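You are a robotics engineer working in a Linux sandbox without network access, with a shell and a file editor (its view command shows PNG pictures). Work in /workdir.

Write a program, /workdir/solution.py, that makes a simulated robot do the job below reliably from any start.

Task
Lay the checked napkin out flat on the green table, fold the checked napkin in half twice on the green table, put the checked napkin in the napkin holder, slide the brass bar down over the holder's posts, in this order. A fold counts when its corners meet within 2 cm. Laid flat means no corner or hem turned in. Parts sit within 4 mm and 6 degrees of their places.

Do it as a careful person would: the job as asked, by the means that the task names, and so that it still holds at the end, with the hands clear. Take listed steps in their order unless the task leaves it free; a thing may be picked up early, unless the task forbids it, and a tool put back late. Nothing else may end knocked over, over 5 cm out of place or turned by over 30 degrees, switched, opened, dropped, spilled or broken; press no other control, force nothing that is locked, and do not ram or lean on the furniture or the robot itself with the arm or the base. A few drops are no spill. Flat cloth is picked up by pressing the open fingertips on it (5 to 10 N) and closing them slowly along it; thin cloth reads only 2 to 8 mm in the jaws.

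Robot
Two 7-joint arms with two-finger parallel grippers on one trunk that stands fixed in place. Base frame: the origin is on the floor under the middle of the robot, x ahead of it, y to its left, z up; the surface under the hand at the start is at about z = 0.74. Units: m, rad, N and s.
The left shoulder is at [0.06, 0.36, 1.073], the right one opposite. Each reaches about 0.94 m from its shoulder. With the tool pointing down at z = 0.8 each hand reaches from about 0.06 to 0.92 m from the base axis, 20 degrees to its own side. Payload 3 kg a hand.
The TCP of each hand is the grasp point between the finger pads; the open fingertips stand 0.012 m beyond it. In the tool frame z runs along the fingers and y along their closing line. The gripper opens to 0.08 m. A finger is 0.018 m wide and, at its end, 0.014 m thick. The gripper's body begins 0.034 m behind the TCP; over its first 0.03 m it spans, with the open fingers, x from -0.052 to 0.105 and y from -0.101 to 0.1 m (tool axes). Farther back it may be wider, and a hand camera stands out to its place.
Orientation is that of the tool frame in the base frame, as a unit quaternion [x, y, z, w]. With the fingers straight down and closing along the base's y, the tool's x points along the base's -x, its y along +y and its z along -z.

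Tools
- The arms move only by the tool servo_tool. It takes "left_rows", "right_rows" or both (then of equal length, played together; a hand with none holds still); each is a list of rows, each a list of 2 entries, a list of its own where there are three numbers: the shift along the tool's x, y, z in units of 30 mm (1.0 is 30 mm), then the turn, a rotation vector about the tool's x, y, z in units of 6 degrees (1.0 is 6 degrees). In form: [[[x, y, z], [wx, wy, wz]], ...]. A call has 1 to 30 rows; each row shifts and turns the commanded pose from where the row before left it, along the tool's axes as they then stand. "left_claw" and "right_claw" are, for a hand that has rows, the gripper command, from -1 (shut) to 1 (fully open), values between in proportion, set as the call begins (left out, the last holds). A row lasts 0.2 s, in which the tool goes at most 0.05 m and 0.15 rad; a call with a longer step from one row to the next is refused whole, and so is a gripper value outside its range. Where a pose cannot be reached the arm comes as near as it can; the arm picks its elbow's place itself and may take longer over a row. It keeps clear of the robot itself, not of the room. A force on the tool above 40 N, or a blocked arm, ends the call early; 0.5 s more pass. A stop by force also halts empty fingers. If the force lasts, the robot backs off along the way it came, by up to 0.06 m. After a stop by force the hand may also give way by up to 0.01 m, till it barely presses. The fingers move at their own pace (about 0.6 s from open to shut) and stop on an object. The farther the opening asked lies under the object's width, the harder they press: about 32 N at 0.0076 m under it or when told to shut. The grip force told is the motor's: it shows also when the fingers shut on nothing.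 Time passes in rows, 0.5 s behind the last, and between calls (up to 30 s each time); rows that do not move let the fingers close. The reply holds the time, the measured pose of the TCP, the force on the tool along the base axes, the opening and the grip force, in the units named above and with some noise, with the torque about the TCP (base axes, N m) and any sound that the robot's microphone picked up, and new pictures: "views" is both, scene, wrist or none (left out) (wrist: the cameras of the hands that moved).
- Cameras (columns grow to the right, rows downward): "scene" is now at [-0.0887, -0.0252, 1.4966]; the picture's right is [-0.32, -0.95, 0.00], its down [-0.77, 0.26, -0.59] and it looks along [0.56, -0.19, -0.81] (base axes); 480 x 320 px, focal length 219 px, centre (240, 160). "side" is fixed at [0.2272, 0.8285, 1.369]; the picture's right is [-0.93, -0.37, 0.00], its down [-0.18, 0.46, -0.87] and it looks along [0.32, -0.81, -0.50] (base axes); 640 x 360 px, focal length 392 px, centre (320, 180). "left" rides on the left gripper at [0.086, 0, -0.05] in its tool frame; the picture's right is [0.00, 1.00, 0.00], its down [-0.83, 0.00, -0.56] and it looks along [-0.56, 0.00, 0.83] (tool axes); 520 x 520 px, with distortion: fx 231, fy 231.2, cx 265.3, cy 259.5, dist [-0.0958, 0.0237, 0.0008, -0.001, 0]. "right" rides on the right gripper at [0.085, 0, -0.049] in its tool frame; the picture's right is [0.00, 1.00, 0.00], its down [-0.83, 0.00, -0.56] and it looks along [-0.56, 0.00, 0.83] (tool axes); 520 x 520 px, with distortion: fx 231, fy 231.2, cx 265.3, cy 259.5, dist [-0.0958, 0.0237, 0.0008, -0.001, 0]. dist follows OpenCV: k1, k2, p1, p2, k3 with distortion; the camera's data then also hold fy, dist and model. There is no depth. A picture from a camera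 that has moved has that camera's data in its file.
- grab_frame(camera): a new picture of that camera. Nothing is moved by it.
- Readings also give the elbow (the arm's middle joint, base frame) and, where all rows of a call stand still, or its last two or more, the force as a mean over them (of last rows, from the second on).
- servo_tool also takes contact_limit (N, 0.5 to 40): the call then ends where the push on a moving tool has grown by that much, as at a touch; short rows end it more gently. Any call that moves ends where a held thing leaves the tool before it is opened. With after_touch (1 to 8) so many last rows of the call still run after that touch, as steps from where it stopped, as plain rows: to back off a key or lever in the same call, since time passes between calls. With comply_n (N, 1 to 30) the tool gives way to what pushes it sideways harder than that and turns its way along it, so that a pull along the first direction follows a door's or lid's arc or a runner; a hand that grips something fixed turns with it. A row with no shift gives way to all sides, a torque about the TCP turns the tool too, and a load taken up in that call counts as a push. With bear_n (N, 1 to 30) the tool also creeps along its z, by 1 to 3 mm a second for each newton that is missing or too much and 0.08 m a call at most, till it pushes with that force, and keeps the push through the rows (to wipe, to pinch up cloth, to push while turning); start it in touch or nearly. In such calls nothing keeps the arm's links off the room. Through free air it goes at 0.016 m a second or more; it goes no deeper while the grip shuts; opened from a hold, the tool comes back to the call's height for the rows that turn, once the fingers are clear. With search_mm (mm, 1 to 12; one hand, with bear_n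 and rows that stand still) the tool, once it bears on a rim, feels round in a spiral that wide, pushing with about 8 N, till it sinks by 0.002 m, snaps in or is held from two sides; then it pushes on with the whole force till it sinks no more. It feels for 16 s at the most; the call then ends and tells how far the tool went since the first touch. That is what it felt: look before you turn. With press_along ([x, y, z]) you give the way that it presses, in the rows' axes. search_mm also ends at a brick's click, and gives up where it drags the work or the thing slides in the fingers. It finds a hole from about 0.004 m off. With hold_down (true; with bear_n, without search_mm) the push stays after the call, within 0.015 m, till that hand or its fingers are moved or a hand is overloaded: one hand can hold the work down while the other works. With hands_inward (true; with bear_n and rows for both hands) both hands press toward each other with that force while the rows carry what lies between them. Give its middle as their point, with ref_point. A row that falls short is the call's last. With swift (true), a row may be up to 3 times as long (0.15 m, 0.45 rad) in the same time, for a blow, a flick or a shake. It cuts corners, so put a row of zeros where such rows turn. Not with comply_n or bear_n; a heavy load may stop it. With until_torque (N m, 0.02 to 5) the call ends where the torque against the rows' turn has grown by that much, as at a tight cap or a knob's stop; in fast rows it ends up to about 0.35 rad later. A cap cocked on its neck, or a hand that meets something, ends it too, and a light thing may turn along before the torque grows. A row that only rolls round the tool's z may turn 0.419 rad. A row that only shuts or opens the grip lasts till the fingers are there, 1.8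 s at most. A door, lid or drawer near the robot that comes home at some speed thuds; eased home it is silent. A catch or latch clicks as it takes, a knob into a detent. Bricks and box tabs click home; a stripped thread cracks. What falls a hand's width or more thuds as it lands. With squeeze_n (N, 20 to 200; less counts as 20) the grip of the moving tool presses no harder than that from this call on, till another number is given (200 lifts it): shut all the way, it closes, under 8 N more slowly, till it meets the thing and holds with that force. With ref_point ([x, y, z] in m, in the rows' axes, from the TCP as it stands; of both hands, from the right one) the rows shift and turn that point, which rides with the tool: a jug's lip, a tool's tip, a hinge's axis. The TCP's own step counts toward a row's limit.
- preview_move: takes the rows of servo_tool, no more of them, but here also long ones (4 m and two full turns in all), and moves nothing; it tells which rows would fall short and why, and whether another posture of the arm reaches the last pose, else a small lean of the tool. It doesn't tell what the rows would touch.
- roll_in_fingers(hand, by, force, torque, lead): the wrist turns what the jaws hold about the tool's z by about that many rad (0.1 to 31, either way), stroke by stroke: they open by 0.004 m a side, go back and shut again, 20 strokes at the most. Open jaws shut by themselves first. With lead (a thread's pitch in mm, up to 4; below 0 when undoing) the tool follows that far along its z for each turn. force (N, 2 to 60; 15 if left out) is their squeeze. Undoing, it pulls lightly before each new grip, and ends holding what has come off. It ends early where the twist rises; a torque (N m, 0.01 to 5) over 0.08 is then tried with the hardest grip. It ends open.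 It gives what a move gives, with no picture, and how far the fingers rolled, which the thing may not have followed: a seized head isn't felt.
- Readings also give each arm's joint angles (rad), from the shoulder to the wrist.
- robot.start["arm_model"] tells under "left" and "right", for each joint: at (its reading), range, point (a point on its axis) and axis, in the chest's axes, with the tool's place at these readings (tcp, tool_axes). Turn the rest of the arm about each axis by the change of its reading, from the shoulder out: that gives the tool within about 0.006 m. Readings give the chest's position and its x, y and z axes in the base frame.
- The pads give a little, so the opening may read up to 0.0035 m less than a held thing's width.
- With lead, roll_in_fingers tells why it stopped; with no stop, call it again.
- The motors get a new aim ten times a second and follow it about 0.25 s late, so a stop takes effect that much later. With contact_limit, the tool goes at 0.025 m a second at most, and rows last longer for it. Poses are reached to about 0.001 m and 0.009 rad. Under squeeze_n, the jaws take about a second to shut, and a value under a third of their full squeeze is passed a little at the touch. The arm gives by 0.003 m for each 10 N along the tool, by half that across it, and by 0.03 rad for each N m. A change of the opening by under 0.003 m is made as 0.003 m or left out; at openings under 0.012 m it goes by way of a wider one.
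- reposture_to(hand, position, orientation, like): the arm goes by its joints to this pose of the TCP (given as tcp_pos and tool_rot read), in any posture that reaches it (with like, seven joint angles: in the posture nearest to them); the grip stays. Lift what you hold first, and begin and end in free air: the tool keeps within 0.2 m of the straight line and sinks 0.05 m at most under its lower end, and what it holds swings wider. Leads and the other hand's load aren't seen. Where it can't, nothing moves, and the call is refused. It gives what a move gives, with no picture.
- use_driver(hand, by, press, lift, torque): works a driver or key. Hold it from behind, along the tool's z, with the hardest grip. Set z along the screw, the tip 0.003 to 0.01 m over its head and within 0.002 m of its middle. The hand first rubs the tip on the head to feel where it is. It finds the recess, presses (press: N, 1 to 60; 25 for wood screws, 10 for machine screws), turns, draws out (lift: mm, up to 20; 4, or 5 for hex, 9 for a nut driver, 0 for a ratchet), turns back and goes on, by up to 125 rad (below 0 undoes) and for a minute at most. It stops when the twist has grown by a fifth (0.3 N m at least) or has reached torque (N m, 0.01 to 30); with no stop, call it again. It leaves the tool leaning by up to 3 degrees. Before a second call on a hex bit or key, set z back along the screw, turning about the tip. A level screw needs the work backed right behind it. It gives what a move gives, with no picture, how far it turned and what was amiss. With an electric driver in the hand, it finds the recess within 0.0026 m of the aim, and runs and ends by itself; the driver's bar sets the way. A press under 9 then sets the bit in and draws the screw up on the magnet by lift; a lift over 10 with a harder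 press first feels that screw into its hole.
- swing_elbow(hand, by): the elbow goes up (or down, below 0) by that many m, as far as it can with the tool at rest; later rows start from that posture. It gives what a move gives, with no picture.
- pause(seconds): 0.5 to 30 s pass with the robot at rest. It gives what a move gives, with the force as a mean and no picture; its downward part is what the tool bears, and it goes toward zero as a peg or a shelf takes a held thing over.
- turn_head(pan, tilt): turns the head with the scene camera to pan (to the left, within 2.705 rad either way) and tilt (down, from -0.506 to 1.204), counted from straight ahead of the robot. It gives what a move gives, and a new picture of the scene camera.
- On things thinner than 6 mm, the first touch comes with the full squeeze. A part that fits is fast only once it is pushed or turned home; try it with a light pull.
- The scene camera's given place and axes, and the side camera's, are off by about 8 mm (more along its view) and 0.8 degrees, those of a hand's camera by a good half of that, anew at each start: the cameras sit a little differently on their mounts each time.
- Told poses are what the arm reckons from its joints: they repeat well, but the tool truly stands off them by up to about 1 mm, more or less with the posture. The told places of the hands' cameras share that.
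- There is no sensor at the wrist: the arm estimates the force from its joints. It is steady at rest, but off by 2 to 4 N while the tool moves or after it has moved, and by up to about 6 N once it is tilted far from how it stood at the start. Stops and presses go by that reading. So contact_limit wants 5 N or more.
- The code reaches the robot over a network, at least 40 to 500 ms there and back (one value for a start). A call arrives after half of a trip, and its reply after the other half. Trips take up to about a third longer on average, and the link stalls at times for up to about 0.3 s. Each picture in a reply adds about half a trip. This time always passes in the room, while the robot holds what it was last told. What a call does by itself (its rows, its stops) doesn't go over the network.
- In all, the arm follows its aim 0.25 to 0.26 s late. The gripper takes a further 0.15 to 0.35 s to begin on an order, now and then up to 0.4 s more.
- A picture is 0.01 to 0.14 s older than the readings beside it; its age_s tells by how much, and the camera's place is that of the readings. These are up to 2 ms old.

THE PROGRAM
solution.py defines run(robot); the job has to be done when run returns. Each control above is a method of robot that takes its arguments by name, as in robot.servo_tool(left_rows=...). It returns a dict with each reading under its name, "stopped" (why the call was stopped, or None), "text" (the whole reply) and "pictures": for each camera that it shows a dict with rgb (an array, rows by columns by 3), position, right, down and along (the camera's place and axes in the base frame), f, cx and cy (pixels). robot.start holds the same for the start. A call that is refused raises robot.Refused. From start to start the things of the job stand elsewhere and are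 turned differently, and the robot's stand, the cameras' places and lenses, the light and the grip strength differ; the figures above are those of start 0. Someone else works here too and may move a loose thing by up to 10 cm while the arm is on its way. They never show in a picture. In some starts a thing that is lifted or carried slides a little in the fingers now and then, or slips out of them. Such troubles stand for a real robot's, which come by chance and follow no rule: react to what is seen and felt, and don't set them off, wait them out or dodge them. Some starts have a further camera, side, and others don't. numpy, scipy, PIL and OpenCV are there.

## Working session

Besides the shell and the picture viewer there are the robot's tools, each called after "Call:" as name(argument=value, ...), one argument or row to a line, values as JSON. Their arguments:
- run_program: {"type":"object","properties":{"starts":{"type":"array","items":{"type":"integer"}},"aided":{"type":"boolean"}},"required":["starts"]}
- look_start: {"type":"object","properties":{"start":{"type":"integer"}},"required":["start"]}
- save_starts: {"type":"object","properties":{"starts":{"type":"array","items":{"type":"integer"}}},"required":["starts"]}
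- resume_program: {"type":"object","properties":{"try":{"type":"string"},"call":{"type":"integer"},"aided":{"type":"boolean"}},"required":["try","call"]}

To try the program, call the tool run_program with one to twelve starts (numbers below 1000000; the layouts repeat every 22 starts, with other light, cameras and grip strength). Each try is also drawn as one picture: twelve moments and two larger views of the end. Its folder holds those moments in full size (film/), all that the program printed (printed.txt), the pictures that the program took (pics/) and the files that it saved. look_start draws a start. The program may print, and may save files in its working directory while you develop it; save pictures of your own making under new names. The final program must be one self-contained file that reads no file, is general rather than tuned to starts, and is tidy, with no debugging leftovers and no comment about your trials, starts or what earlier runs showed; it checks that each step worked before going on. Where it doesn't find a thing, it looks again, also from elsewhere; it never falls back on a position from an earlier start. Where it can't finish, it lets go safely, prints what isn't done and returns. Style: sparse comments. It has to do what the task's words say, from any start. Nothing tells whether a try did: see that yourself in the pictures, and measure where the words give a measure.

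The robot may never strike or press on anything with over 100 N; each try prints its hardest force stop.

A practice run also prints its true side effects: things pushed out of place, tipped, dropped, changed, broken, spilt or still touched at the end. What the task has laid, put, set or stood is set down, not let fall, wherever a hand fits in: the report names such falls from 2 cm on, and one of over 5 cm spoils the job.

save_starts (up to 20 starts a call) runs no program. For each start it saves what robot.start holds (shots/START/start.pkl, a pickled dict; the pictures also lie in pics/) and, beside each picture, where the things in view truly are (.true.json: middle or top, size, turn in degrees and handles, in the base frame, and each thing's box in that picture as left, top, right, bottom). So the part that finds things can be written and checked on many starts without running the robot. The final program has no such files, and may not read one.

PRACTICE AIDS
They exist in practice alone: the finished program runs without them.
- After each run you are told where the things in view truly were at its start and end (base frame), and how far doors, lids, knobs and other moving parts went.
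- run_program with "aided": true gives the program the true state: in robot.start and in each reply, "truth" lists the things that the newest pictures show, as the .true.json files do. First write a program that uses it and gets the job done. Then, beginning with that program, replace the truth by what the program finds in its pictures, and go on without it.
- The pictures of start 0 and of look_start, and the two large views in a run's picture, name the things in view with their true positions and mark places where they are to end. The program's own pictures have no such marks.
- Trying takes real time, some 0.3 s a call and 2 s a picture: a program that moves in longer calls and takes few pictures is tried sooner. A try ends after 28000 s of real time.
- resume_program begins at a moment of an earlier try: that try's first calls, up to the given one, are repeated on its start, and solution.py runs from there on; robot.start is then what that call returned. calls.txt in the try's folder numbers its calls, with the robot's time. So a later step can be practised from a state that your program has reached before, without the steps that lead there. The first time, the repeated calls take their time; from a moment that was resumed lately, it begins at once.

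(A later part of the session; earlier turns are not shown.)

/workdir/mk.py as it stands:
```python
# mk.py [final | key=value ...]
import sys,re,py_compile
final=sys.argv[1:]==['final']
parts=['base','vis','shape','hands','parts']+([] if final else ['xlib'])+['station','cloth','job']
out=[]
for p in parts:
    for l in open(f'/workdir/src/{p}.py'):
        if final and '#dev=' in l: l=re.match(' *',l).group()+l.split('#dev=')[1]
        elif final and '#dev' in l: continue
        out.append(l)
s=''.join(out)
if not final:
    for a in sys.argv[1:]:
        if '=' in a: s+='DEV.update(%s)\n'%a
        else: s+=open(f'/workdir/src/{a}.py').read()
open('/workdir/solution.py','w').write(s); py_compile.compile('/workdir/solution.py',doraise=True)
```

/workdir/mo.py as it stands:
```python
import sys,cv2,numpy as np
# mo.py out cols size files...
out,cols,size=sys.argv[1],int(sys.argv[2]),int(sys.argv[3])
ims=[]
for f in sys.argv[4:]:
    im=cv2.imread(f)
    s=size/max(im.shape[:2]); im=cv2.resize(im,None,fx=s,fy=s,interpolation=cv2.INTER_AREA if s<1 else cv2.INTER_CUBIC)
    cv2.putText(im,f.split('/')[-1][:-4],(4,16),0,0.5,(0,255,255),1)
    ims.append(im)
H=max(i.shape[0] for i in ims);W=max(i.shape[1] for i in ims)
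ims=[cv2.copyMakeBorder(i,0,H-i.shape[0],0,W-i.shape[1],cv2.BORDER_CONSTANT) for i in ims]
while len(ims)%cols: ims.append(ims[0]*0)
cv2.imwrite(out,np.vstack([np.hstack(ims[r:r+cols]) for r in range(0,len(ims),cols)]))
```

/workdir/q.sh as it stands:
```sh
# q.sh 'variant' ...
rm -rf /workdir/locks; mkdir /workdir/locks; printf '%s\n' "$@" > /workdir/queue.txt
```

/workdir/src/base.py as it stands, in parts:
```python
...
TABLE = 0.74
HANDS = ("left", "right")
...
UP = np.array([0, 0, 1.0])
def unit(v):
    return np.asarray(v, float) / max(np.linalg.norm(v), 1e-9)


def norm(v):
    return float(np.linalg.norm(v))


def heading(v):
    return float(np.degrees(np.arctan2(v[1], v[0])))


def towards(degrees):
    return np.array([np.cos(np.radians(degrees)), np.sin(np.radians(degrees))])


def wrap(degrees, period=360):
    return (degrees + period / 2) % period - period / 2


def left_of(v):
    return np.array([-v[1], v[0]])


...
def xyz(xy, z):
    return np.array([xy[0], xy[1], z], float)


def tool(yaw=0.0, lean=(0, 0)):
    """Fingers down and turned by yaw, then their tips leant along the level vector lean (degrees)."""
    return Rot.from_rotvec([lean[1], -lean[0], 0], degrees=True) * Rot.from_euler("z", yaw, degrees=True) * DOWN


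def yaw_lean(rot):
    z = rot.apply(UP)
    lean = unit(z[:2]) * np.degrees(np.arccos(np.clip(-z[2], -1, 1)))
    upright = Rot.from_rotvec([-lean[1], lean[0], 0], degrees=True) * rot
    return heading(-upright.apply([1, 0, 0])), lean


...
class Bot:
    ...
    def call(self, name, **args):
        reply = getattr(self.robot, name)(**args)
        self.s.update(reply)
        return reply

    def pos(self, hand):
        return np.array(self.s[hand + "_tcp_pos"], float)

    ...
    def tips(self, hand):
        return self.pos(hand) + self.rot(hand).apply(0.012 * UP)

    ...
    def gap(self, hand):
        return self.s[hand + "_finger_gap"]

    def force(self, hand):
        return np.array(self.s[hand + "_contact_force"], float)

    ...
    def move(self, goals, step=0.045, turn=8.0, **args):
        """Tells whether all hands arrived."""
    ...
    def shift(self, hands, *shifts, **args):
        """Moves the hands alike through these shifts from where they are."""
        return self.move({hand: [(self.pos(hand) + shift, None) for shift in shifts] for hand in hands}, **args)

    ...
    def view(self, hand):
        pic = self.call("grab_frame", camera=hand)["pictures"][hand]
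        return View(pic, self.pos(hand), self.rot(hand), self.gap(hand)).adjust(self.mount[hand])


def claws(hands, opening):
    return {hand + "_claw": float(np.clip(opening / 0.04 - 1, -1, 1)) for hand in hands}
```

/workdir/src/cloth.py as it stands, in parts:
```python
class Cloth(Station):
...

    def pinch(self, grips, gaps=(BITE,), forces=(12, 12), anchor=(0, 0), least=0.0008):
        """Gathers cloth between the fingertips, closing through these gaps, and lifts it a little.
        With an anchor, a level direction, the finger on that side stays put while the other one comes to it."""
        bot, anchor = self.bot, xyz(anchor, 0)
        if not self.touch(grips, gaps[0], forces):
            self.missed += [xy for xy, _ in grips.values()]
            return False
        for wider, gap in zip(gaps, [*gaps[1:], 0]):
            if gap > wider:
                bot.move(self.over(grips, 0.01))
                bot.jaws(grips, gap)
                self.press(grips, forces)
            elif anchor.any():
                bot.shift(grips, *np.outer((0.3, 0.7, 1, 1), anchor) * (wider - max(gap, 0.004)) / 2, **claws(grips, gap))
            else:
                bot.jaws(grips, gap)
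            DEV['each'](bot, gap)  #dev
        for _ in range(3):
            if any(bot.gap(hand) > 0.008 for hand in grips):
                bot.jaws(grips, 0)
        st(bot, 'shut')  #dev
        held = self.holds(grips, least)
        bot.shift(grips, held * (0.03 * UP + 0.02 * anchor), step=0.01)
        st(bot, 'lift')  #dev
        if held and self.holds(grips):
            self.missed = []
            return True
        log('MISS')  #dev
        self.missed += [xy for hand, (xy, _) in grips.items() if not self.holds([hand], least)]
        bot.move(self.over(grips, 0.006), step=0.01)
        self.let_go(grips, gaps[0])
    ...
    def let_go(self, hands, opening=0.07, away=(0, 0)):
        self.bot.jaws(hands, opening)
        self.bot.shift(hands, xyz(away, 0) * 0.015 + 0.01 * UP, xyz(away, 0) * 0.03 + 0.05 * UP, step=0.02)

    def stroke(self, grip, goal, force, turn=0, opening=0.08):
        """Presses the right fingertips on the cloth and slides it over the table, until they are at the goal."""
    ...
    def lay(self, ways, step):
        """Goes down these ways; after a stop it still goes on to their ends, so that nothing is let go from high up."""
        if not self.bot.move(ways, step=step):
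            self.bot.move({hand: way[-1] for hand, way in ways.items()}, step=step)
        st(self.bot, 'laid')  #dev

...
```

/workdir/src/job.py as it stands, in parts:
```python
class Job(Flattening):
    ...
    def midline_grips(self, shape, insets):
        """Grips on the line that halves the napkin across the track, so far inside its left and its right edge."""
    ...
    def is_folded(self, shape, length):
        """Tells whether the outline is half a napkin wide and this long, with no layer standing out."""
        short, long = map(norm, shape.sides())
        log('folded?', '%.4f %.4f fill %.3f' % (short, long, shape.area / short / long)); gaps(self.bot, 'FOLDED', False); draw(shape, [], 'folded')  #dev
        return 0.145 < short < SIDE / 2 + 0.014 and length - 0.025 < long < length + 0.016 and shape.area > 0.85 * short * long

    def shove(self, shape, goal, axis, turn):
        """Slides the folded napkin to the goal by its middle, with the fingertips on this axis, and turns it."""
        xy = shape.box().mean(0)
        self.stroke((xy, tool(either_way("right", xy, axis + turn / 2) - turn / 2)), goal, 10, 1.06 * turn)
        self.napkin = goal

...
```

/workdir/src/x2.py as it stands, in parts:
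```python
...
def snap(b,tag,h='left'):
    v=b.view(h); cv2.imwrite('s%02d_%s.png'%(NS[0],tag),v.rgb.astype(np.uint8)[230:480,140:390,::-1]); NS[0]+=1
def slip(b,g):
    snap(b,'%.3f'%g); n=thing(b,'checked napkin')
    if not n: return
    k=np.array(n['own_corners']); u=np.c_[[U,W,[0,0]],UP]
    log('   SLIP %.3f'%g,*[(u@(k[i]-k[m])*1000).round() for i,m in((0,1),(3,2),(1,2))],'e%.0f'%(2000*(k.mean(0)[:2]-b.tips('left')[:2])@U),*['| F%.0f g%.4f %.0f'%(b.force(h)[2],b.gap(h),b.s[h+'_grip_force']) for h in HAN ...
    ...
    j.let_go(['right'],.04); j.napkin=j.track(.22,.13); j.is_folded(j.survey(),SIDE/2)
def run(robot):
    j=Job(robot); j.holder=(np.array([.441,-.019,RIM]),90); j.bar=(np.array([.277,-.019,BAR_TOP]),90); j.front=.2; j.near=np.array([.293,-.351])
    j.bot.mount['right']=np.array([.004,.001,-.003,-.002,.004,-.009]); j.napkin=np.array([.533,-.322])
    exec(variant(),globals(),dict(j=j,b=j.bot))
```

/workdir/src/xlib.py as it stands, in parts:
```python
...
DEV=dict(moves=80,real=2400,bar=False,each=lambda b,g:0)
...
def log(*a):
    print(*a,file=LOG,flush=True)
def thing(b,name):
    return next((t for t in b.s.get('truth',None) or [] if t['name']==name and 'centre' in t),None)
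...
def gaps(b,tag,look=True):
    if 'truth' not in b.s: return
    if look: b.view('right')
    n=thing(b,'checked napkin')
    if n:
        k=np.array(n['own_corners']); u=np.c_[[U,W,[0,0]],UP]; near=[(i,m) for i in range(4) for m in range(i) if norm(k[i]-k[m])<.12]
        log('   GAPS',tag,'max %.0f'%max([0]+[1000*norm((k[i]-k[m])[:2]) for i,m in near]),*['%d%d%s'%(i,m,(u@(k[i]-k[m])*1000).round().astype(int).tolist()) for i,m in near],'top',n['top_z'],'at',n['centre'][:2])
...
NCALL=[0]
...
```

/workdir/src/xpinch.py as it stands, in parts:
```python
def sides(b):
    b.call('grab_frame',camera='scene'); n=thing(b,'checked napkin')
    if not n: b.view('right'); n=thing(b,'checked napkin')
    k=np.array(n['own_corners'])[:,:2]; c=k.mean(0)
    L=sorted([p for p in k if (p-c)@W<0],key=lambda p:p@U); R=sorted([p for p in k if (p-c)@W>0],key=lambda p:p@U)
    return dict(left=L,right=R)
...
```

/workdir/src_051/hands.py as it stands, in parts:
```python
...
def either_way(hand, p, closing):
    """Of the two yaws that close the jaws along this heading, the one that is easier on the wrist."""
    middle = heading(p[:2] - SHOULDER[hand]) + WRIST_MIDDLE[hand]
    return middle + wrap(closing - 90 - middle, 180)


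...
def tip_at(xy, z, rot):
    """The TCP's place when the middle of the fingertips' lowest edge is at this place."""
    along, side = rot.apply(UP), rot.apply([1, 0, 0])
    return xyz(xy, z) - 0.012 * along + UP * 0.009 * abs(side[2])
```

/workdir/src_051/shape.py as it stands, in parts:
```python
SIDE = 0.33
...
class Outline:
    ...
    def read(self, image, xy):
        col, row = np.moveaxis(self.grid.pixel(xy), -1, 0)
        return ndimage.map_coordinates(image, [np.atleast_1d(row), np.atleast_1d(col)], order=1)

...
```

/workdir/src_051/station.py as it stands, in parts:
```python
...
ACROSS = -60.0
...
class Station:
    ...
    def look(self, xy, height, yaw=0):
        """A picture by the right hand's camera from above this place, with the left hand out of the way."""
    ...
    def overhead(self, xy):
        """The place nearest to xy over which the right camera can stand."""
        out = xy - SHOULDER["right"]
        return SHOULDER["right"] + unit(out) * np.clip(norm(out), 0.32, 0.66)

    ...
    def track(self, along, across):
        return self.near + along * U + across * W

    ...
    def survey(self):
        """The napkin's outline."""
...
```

Call:
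resume_program(
  try="056_start2",
  call=268,
  aided=true,
)

```text
start 2: the program ran to its end; ended at 621 s after 27 calls; force stops 0; side effects: check napkin is still touched; picture: runs/059_start2/film.png
truly, at the start (base frame, m): checked napkin middle [0.547, -0.731, 0.76], its own corners [[0.65, -0.701, 0.741], [0.567, -0.777, 0.741], [0.573, -0.781, 0.778], [0.492, -0.62, 0.741]], 26% lying open; green table top [0.596, -0.3, 0.74], turned -90.0 degrees; napkin holder top [0.442, -0.02, 0.756], turned -90.0 degrees; brass bar middle [0.277, -0.02, 0.757], turned -90.0 degrees; napkin holder middle [0.442, -0.02, 0.784], turned -90.0 degrees; slim maple board middle [0.405, -0.02, 0.745], turned -90.0 degrees
truly, at the end (base frame, m): checked napkin middle [0.533, -0.323, 0.871], its own corners [[0.487, -0.26, 0.796], [0.488, -0.279, 0.781], [0.508, -0.263, 0.781], [0.517, -0.253, 0.799]], 6% lying open; green table top [0.596, -0.3, 0.74], turned -90.0 degrees; napkin holder top [0.442, -0.02, 0.756], turned -90.0 degrees; brass bar middle [0.277, -0.02, 0.757], turned -90.0 degrees; napkin holder middle [0.442, -0.02, 0.784], turned -90.0 degrees; slim maple board middle [0.405, -0.02, 0.745], turned -90.0 degrees
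```

Call:
resume_program(
  try="056_start2",
  call=268,
  aided=true,
)

```text
start 2: the program ran to its end; ended at 634 s after 25 calls; force stops 0; side effects: none; picture: runs/060_start2/film.png
truly, at the start (base frame, m): checked napkin middle [0.547, -0.731, 0.76], its own corners [[0.65, -0.701, 0.741], [0.567, -0.777, 0.741], [0.573, -0.781, 0.778], [0.492, -0.62, 0.741]], 26% lying open; green table top [0.596, -0.3, 0.74], turned -90.0 degrees; napkin holder top [0.442, -0.02, 0.756], turned -90.0 degrees; brass bar middle [0.277, -0.02, 0.757], turned -90.0 degrees; napkin holder middle [0.442, -0.02, 0.784], turned -90.0 degrees; slim maple board middle [0.405, -0.02, 0.745], turned -90.0 degrees
truly, at the end (base frame, m): checked napkin middle [0.486, -0.346, 0.76], its own corners [[0.522, -0.271, 0.741], [0.523, -0.264, 0.741], [0.578, -0.292, 0.741], [0.567, -0.274, 0.744]], 19% lying open; green table top [0.596, -0.3, 0.74], turned -90.0 degrees; napkin holder top [0.442, -0.02, 0.756], turned -90.0 degrees; brass bar middle [0.277, -0.02, 0.757], turned -90.0 degrees; napkin holder middle [0.442, -0.02, 0.784], turned -90.0 degrees
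```

Call:
resume_program(
  try="056_start2",
  call=268,
  aided=true,
)

```text
start 2: the program ran to its end; ended at 642 s after 30 calls; force stops 0; side effects: none; picture: runs/061_start2/film.png
truly, at the start (base frame, m): checked napkin middle [0.547, -0.731, 0.76], its own corners [[0.65, -0.701, 0.741], [0.567, -0.777, 0.741], [0.573, -0.781, 0.778], [0.492, -0.62, 0.741]], 26% lying open; green table top [0.596, -0.3, 0.74], turned -90.0 degrees; napkin holder top [0.442, -0.02, 0.756], turned -90.0 degrees; brass bar middle [0.277, -0.02, 0.757], turned -90.0 degrees; napkin holder middle [0.442, -0.02, 0.784], turned -90.0 degrees; slim maple board middle [0.405, -0.02, 0.745], turned -90.0 degrees
truly, at the end (base frame, m): checked napkin middle [0.502, -0.354, 0.756], its own corners [[0.506, -0.228, 0.744], [0.563, -0.286, 0.759], [0.578, -0.297, 0.741], [0.613, -0.373, 0.741]], 19% lying open; green table top [0.596, -0.3, 0.74], turned -90.0 degrees; napkin holder top [0.442, -0.02, 0.756], turned -90.0 degrees; brass bar middle [0.277, -0.02, 0.757], turned -90.0 degrees; napkin holder middle [0.442, -0.02, 0.784], turned -90.0 degrees
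```

```bash
cd /workdir; cat runs/05[89]*/log.txt runs/06[01]*/log.txt | grep -v "part \|halfway\|K call\|^shut\|^lift" | cut -c1-170; python3 mo.py v/a.png 4 380 runs/06[01]*/s0*.png runs/06[01]*/d0*folded.png
```

```text
=== VARIANT only(j,gaps=(.058,.04,.03,.02,.012),forces=(16,12))
touch4 [-1.  1.] t596 | l [ 0.498 -0.266  0.757] Fz15.8 g0.0577 0.0 | r [ 0.57  -0.385  0.756] Fz11.5 g0.0577 0.1
   SLIP 0.040 [-9.  3.  0.] [-7. -3. 11.] [-309.   -3.    0.] e6 | F15 g0.0385 1 | F10 g0.0381 2
   SLIP 0.030 [-7.  4.  0.] [-7. -0. 11.] [-298.   -2.    0.] e4 | F14 g0.0294 0 | F10 g0.0287 1
   SLIP 0.020 [-7.  4.  0.] [-7.  0. 11.] [-294.   -3.    0.] e4 | F14 g0.0199 3 | F10 g0.0189 2
   !! 17 servo_tool 604.3 stopped in row 1 (left hand): the held thing left the tool; the commanded pose is now the measured one
   SLIP 0.012 [ 1. -1.  0.] [-6.  0. 11.] [-288.    3.    0.] e2 | F4 g0.0115 1 | F1 g0.0119 0
   SLIP 0.000 [ 18. -13.  -1.] [-6.  0. 11.] [-290.   10.    1.] e9 | F5 g0.0032 12 | F4 g0.0018 43
   GAPS hang max 43 10[-13, 16, -15] 20[11, -4, -16] 21[24, -20, -1] 30[25, -4, -4] 31[38, -20, 11] 32[14, 0, 12] top 0.949 at [0.531, -0.321]
=== VARIANT only(j,gaps=(.08,.055,.035,.028,.02,.012),forces=(30,12))
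touch3 [ 0. -0.] t596 | l [ 0.499 -0.266  0.757] Fz27.1 g0.0798 0.0 | r [ 0.569 -0.386  0.755] Fz11.9 g0.0798 0.0
   SLIP 0.055 [-9.  3.  0.] [-6. -1. 11.] [-300.   -2.    0.] e4 | F25 g0.0556 0 | F12 g0.0536 1
   !! 12 servo_tool 601.0 stopped in row 1 (left hand): the held thing left the tool; the commanded pose is now the measured one
   SLIP 0.035 [-9.  3.  0.] [-6. -1. 11.] [-284.   -4.    0.] e4 | F4 g0.0339 0 | F7 g0.0350 0
   SLIP 0.028 [-5.  1.  0.] [-9. -2. 11.] [-286.   -3.    0.] e4 | F5 g0.0276 0 | F5 g0.0283 0
   SLIP 0.020 [-2. -1.  0.] [-12.  -3.  11.] [-285.   -3.    0.] e3 | F5 g0.0199 0 | F5 g0.0185 0
   SLIP 0.012 [ 1. -3.  0.] [-15.  -5.  12.] [-284.   -4.    0.] e5 | F5 g0.0101 1 | F2 g0.0105 0
   SLIP 0.000 [ 5. -6.  0.] [-17.  -7.  11.] [-283.   -3.    0.] e3 | F6 g0.0032 11 | F3 g0.0035 11
   GAPS hang max 39 10[-8, 17, -15] 20[17, 13, -15] 21[24, -4, 0] 30[30, 8, 4] 31[38, -9, 19] 32[13, -5, 19] top 0.963 at [0.533, -0.323]
=== VARIANT solo(j,gaps=(.08,.055,.035,.02),forces=(12,))
touch1 [-0.] t593 | r [ 0.567 -0.381  0.754] Fz14.2 g0.0798 0.3
   REL hang [  -0.  -85. -126.] [   2.  -84. -127.] [  42.  -37. -146.] [  44.  -51. -140.]
   REL mid [   1.  -84. -127.] [   3.  -82. -128.] [  54.  -37. -135.] [  51.  -51. -135.]
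   REL down [127. -84. -23.] [131. -89. -23.] [164. -36. -23.] [164. -57. -20.]
folded? 0.1359 0.2037 fill 0.823
   GAPS FOLDED max 62 10[4, -6, 0] 20[38, 46, 0] 21[34, 52, 0] 30[37, 25, 3] 31[33, 31, 3] 32[-1, -21, 3] top 0.794 at [0.486, -0.346]
=== VARIANT solo(j,both=True,gaps=(.08,.055,.035,.02),forces=(16,12))
touch2 [ 0. -1.] t594 | l [ 0.499 -0.266  0.757] Fz14.8 g0.0798 0.1 | r [ 0.569 -0.384  0.756] Fz11.7 g0.0798 0.1
   GAPS hang max 42 10[-10, 27, -14] 20[13, 9, -18] 21[23, -18, -4] 30[26, 3, 3] 31[35, -23, 17] 32[12, -6, 21] top 1.042 at [0.534, -0.328]
   REL hang [  17.  -90. -148.] [  25.  -28. -161.] [   3.  -21. -187.] [  56.   17. -158.]
   REL mid [  54.  -81. -135.] [  49.  -63. -135.] [  45.  -23. -135.] [  84.   17. -135.]
   REL down [ 134. -126.  -18.] [153. -49.  -1.] [165. -36. -24.] [151.  52. -24.]
REPOSTURE left [0.418 0.351 1.01 ] [0.42 0.35 1.01]
folded? 0.1904 0.1941 fill 0.596
   GAPS FOLDED max 100 10[20, 79, 15] 20[28, 96, -3] 21[7, 17, -18] 31[0, 100, -18] 32[-8, 83, 0] top 0.797 at [0.502, -0.354]
```

View /workdir/v/a.png

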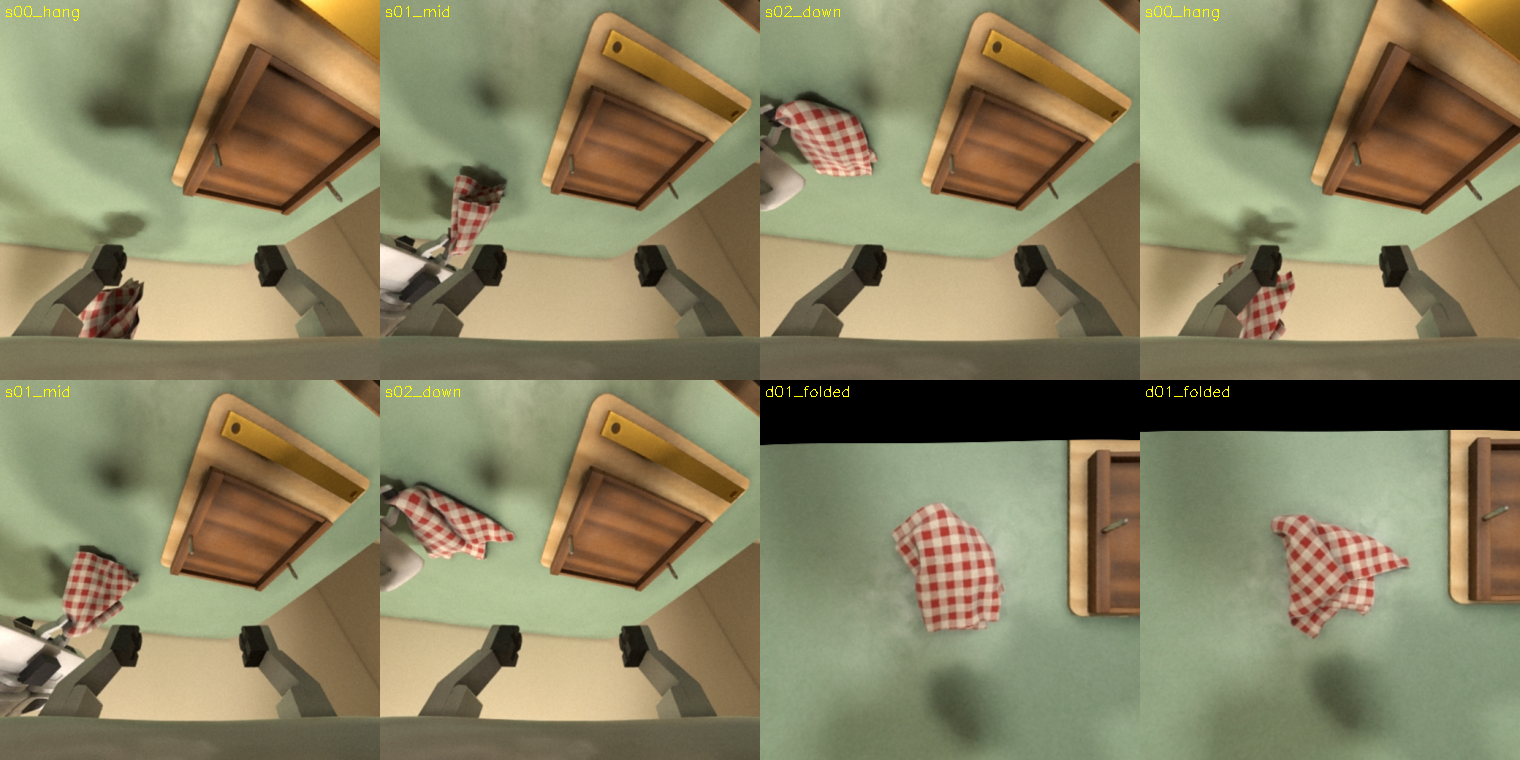

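```bash
cd /workdir; python3 - <<'E'
s=open('src/cloth.py').read()
a=s.index("        for wider, gap in zip(gaps"); b=s.index("        for _ in range(3):\n            if any(bot.gap")
s=s[:a]+'''        for wider, gap in zip(gaps, [*gaps[1:], 0]):
            shifts = np.outer((0.3, 0.7, 1, 1) if anchor.any() else [0], anchor) * (wider - max(gap, 0.004)) / 2
            if not bot.shift(grips, *shifts, **claws(grips, gap)):
                bot.move({hand: (bot.pos(hand) - 0.00025 * (force - bot.force(hand)[2]) * UP, None) for hand, force in zip(grips, forces)})
            DEV['each'](bot, gap)  #dev
'''+s[b:]
open('src/cloth.py','w').write(s)
s=open('src/x2.py').read()
s=s.replace("def run(robot):",'''def tab(j,over=.052,out=.004,F=10,lean=30,rl=30,off=0,go=True):
    b=j.bot; sh=j.survey(); g=j.midline_grips(sh,(.02,.014)); w=unit(g['right'][0]-g['left'][0]); u=left_of(w)
    edge=g['left'][0]-.02*w+off*u; xy=edge+((over+out)/2-out)*w; yaw=heading(u)-180; DEV['each']=slip
    b.move({'right':(xyz(g['right'][0]+.2*w,TABLE+.15),None)})
    if not j.pinch({'left':(xy,tool(yaw))},gaps=list(np.arange(over+out,.012,-.012)),forces=(F,),anchor=w): return
    slip(b,9); DEV['each']=lambda b,g:0
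    if not go: return
    tip=edge+over*w; r=tool(yaw,lean*w); b.move({'left':(tip_at(tip,TABLE+.04,r),r)},step=.01,turn=4); slip(b,8)
def run(robot):''')
open('src/x2.py','w').write(s)
E
sh q.sh 'tab(j,go=False)'; python3 mk.py x2 guard
```

```text
(no output)
```

Call:
resume_program(
  try="056_start2",
  call=268,
  aided=true,
)

```text
start 2: the program ran to its end; ended at 612 s after 25 calls; force stops 0; side effects: check napkin is still touched; picture: runs/062_start2/film.png
truly, at the start (base frame, m): checked napkin middle [0.547, -0.731, 0.76], its own corners [[0.65, -0.701, 0.741], [0.567, -0.777, 0.741], [0.573, -0.781, 0.778], [0.492, -0.62, 0.741]], 26% lying open; green table top [0.596, -0.3, 0.74], turned -90.0 degrees; napkin holder top [0.442, -0.02, 0.756], turned -90.0 degrees; brass bar middle [0.277, -0.02, 0.757], turned -90.0 degrees; napkin holder middle [0.442, -0.02, 0.784], turned -90.0 degrees; slim maple board middle [0.405, -0.02, 0.745], turned -90.0 degrees
truly, at the end (base frame, m): checked napkin middle [0.535, -0.327, 0.747], its own corners [[0.367, -0.325, 0.741], [0.371, -0.323, 0.741], [0.605, -0.179, 0.742], [0.605, -0.182, 0.754]], 44% lying open; green table top [0.596, -0.3, 0.74], turned -90.0 degrees; napkin holder top [0.442, -0.02, 0.756], turned -90.0 degrees; brass bar middle [0.277, -0.02, 0.757], turned -90.0 degrees; napkin holder middle [0.442, -0.02, 0.784], turned -90.0 degrees; slim maple board middle [0.405, -0.02, 0.745], turned -90.0 degrees
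```

```bash
cd /workdir; cat runs/062*/log.txt | grep -v "part \|halfway\|K call" | cut -c1-170; python3 mo.py v/a.png 3 400 runs/062*/s0*.png
```

```text
=== VARIANT tab(j,go=False)
touch6 [37.] t600 | l [ 0.502 -0.272  0.755] Fz9.9 g0.056 0.6 | r [ 0.671 -0.551  0.889] Fz1.1 g0.0798 0.1
   SLIP 0.044 [-9.  1.  0.] [-6. -4. 11.] [-323.   -7.    0.] e7 | F13 g0.0448 4 | F1 g0.0798 0
   !! 16 servo_tool 604.3 stopped in row 4 (left hand): the held thing left the tool; the commanded pose is now the measured one
   SLIP 0.032 [-9.  1.  0.] [-5. -3. 11.] [-318.   -5.    0.] e3 | F6 g0.0308 0 | F1 g0.0798 0
   SLIP 0.020 [-9.  0.  0.] [-1.  0. 11.] [-304.    3.    0.] e-4 | F6 g0.0199 0 | F1 g0.0798 0
   SLIP 0.000 [-8. -1.  0.] [-1.  2.  9.] [-280.    8.   -2.] e-4 | F6 g0.0024 10 | F1 g0.0798 0
shut t609 | l [ 0.515 -0.292  0.755] Fz5.9 g0.0024 10.1 | r [ 0.671 -0.551  0.889] Fz1.2 g0.0798 0.2
   !! 23 servo_tool 611.2 left hand out of reach, approached as far as the arm can: row 3 (row 3: the arm is stretched; short by 0.005 m and 0.0 rad)
lift t611 | l [ 0.521 -0.303  0.772] Fz2.8 g0.0024 9.6 | r [ 0.671 -0.551  0.889] Fz1.3 g0.0798 0.0
   SLIP 9.000 [-4. -0.  0.] [-2.  3. 12.] [-275.    8.   -1.] e-8 | F3 g0.0024 10 | F1 g0.0798 0
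```

View /workdir/v/a.png

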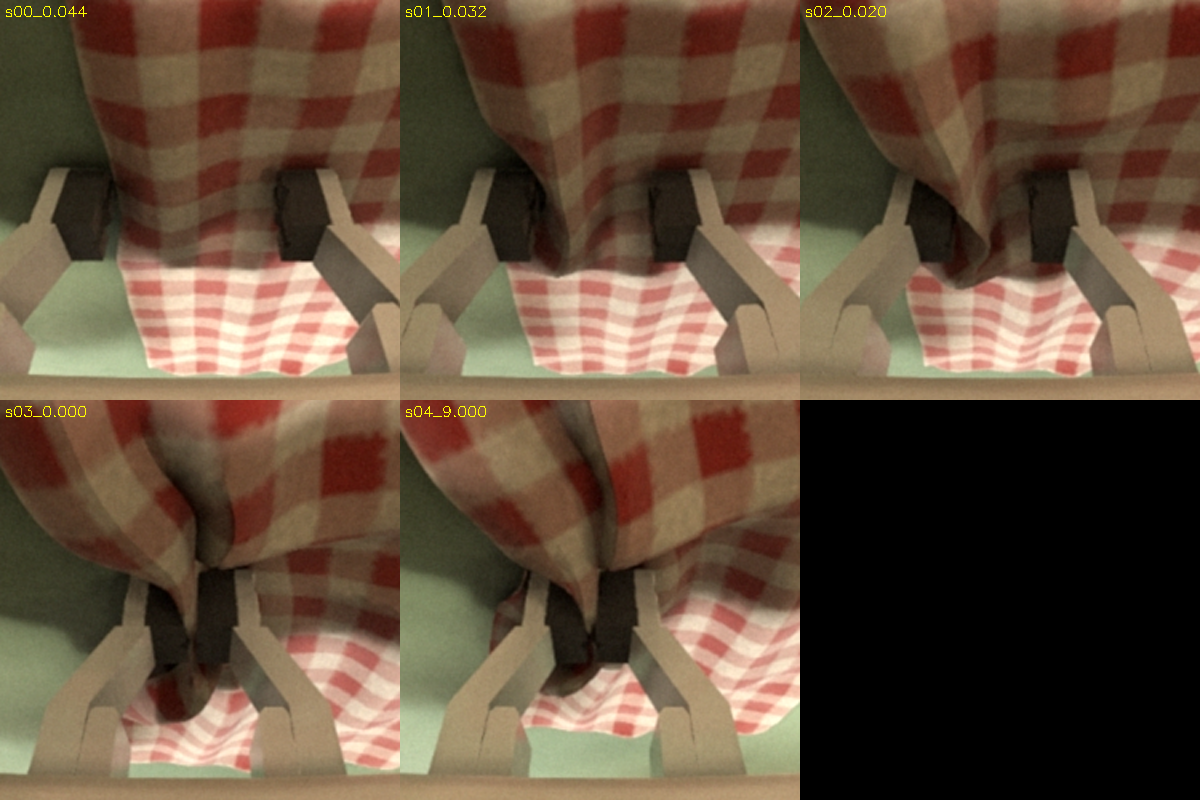

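```bash
cd /workdir; python3 - <<'E'
s=open('src/x2.py').read()
s=s.replace("def run(robot):",'''def about(j):
    for _ in range(2):
        xy=j.napkin; a=30 if not _ else -60
        j.stroke((xy,tool(either_way('right',xy,a-45)+45)),j.track(.22,.095),10,-90*1.06); j.napkin=j.track(.22,.095)
    sh=j.survey(); axis=heading(sh.sides()[1]); turn=wrap(30-axis,180); log('turn',turn)
    if abs(turn)>10: j.shove(sh,j.track(.22,.095),axis,turn)
    j.look(j.overhead(j.napkin),.38); log('READY',NCALL[0])
def tab2(j,over=.04,out=.004,F=10,roll=30,ll=25,off=0,up=.028,pitch=0,gaps=(.08,.055,.035,.02),lead=.02,inl=.014):
    b=j.bot; sh=j.survey(); g=j.midline_grips(sh,(inl,.02)); w=unit(g['right'][0]-g['left'][0]); u=left_of(w); a=heading(w)
    edge=g['right'][0]+.02*w+off*u; xy=edge-((over+out)/2-out)*w; yaw=heading(u)
    if not j.pinch({'right':(xy,tool(yaw))},gaps=list(np.arange(over+out,.012,-.012)),forces=(F,),anchor=-w,lift=0): return
    tip=edge-over*w; r=tool(yaw,-roll*w); b.move({'right':[(b.pos('right')+.008*UP,None),(xyz(tip,TABLE+up)-r.apply(.012*UP),r)]},step=.01,turn=5); snap(b,'tab','right'); rel(j,'tab')
    lp=g['left'][0]+.004*w; ly=yaw_lean(g['left'][1])[0]; lr=tool(ly,ll*w)
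    if not j.pinch({'left':(lp,lr)},gaps=gaps,forces=(12,),lift=0): return
    rel(j,'both'); snap(b,'both'); span=norm(tip-lp)
    def at(left,z,k,across=ACROSS):
        w=towards(across); u=left_of(w); d=across-a; R=tool(yaw+d,-roll*w+k*pitch*u); L=tool(ly+d,ll*w)
        return {'left':(tip_at(left,TABLE+z,L),L),'right':(xyz(left+span*w-k*lead*u,TABLE+z+up*(1-k)+.01*k)-R.apply(.012*UP),R)}
    def way(l): return {h:[p[h] for p in l] for h in HANDS}
    b.move(way([at(lp,.19,0,a),at(j.track(.42,.025),.19,0)]),step=.03); b.call('pause',seconds=1); rel(j,'hang'); snap(b,'hang'); snap(b,'hang','right')
    j.lay(way([at(j.track(.42-s,.025),z,k) for s,z,k in ((.03,.155,0),(.09,.11,.3),(.17,.06,.7),(.22,.035,1),(.25,.022,1),(.27,.013,1))]),.02); rel(j,'laid'); snap(b,'laid','right')
    j.napkin=j.track(.22,.09); j.let_go(HANDS,.04); j.is_folded(j.survey(),SIDE/2)
def rel(j,tag):
    b=j.bot; b.view('right'); n=thing(b,'checked napkin')
    if n: k=np.array(n['own_corners']); log('   REL',tag,*[(np.c_[[U,W,[0,0]],UP]@(p-b.tips('right'))*1000).round() for p in k],b.gap('left'),b.gap('right'))
def run(robot):''')
open('src/x2.py','w').write(s)
s=open('src/cloth.py').read()
s=s.replace("anchor=(0, 0), least=0.0008):","anchor=(0, 0), least=0.0008, lift=1):").replace("held * (0.03 * UP","held * lift * (0.03 * UP")
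open('src/cloth.py','w').write(s)
E
sh q.sh 'about(j); tab2(j)'; python3 mk.py x2 guard
```

```text
(no output)
```

Call:
resume_program(
  try="056_start2",
  call=268,
  aided=true,
)

```text
start 2: the program ran to its end; ended at 671 s after 60 calls; force stops 1, the hardest at 46 N; side effects: check napkin is still touched; picture: runs/063_start2/film.png
truly, at the start (base frame, m): checked napkin middle [0.547, -0.731, 0.76], its own corners [[0.65, -0.701, 0.741], [0.567, -0.777, 0.741], [0.573, -0.781, 0.778], [0.492, -0.62, 0.741]], 26% lying open; green table top [0.596, -0.3, 0.74], turned -90.0 degrees; napkin holder top [0.442, -0.02, 0.756], turned -90.0 degrees; brass bar middle [0.277, -0.02, 0.757], turned -90.0 degrees; napkin holder middle [0.442, -0.02, 0.784], turned -90.0 degrees; slim maple board middle [0.405, -0.02, 0.745], turned -90.0 degrees
truly, at the end (base frame, m): checked napkin middle [0.521, -0.319, 0.745], its own corners [[0.688, -0.282, 0.741], [0.68, -0.284, 0.741], [0.463, -0.475, 0.741], [0.457, -0.473, 0.752]], 45% lying open; green table top [0.596, -0.3, 0.74], turned -90.0 degrees; napkin holder top [0.442, -0.02, 0.756], turned -90.0 degrees; brass bar middle [0.277, -0.02, 0.757], turned -90.0 degrees; napkin holder middle [0.442, -0.02, 0.784], turned -90.0 degrees; slim maple board middle [0.405, -0.02, 0.745], turned -90.0 degrees
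```

```bash
cd /workdir; cat runs/063*/log.txt | grep -v "part \|halfway" | cut -c1-190; python3 mo.py v/a.png 4 380 runs/063*/s0*.png runs/063*/d0*.png
```

```text
=== VARIANT about(j); tab2(j)
touch4 [-1.] t594 | r [ 0.533 -0.322  0.754] Fz9.0 g0.0798 0.0
stroked t599 | r [ 0.532 -0.324  0.754] Fz7.7 g0.0798 0.1
touch1 [1.] t607 | r [ 0.531 -0.323  0.754] Fz9.4 g0.0798 0.1
stroked t613 | r [ 0.532 -0.322  0.754] Fz8.6 g0.0798 0.0
     K call 19 real 118 [[0.688, -0.259, 0.741], [0.685, -0.263, 0.741], [0.433, -0.472, 0.741], [0.436, -0.469, 0.751]] 0.46 top 0.78
turn -6.808558278037054
READY 21
     K call 23 real 125 [[0.688, -0.259, 0.741], [0.685, -0.263, 0.741], [0.433, -0.472, 0.741], [0.436, -0.469, 0.751]] 0.46 top 0.78
touch6 [26.] t634 | r [ 0.566 -0.368  0.753] Fz9.9 g0.0437 0.0
shut t640 | r [ 0.554 -0.354  0.754] Fz9.7 g0.0024 13.9
lift t641 | r [ 0.554 -0.354  0.754] Fz9.8 g0.0024 13.5
   REL tab [154.   9. -23.] [145.   8. -23.] [-133.   66.  -23.] [-136.   61.  -12.] 0.0798 0.0024
   !! 43 servo_tool 652.5 stopped in row 1 (left hand): the force on the tool passed its limit at 46 N (the readings are from after the stop) (hand on the other arm); the commanded pose is n
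touch6 [5.] t661 | l [ 0.476 -0.271  0.767] Fz9.8 g0.0798 0.1 | r [ 0.553 -0.363  0.763] Fz-4.9 g0.0024 13.2
shut t666 | l [ 0.475 -0.271  0.766] Fz8.8 g0.0 33.6 | r [ 0.553 -0.363  0.763] Fz-4.2 g0.0024 12.6
lift t667 | l [ 0.475 -0.271  0.766] Fz8.9 g0.0 33.1 | r [ 0.553 -0.363  0.763] Fz-4.3 g0.0024 12.6
MISS
```

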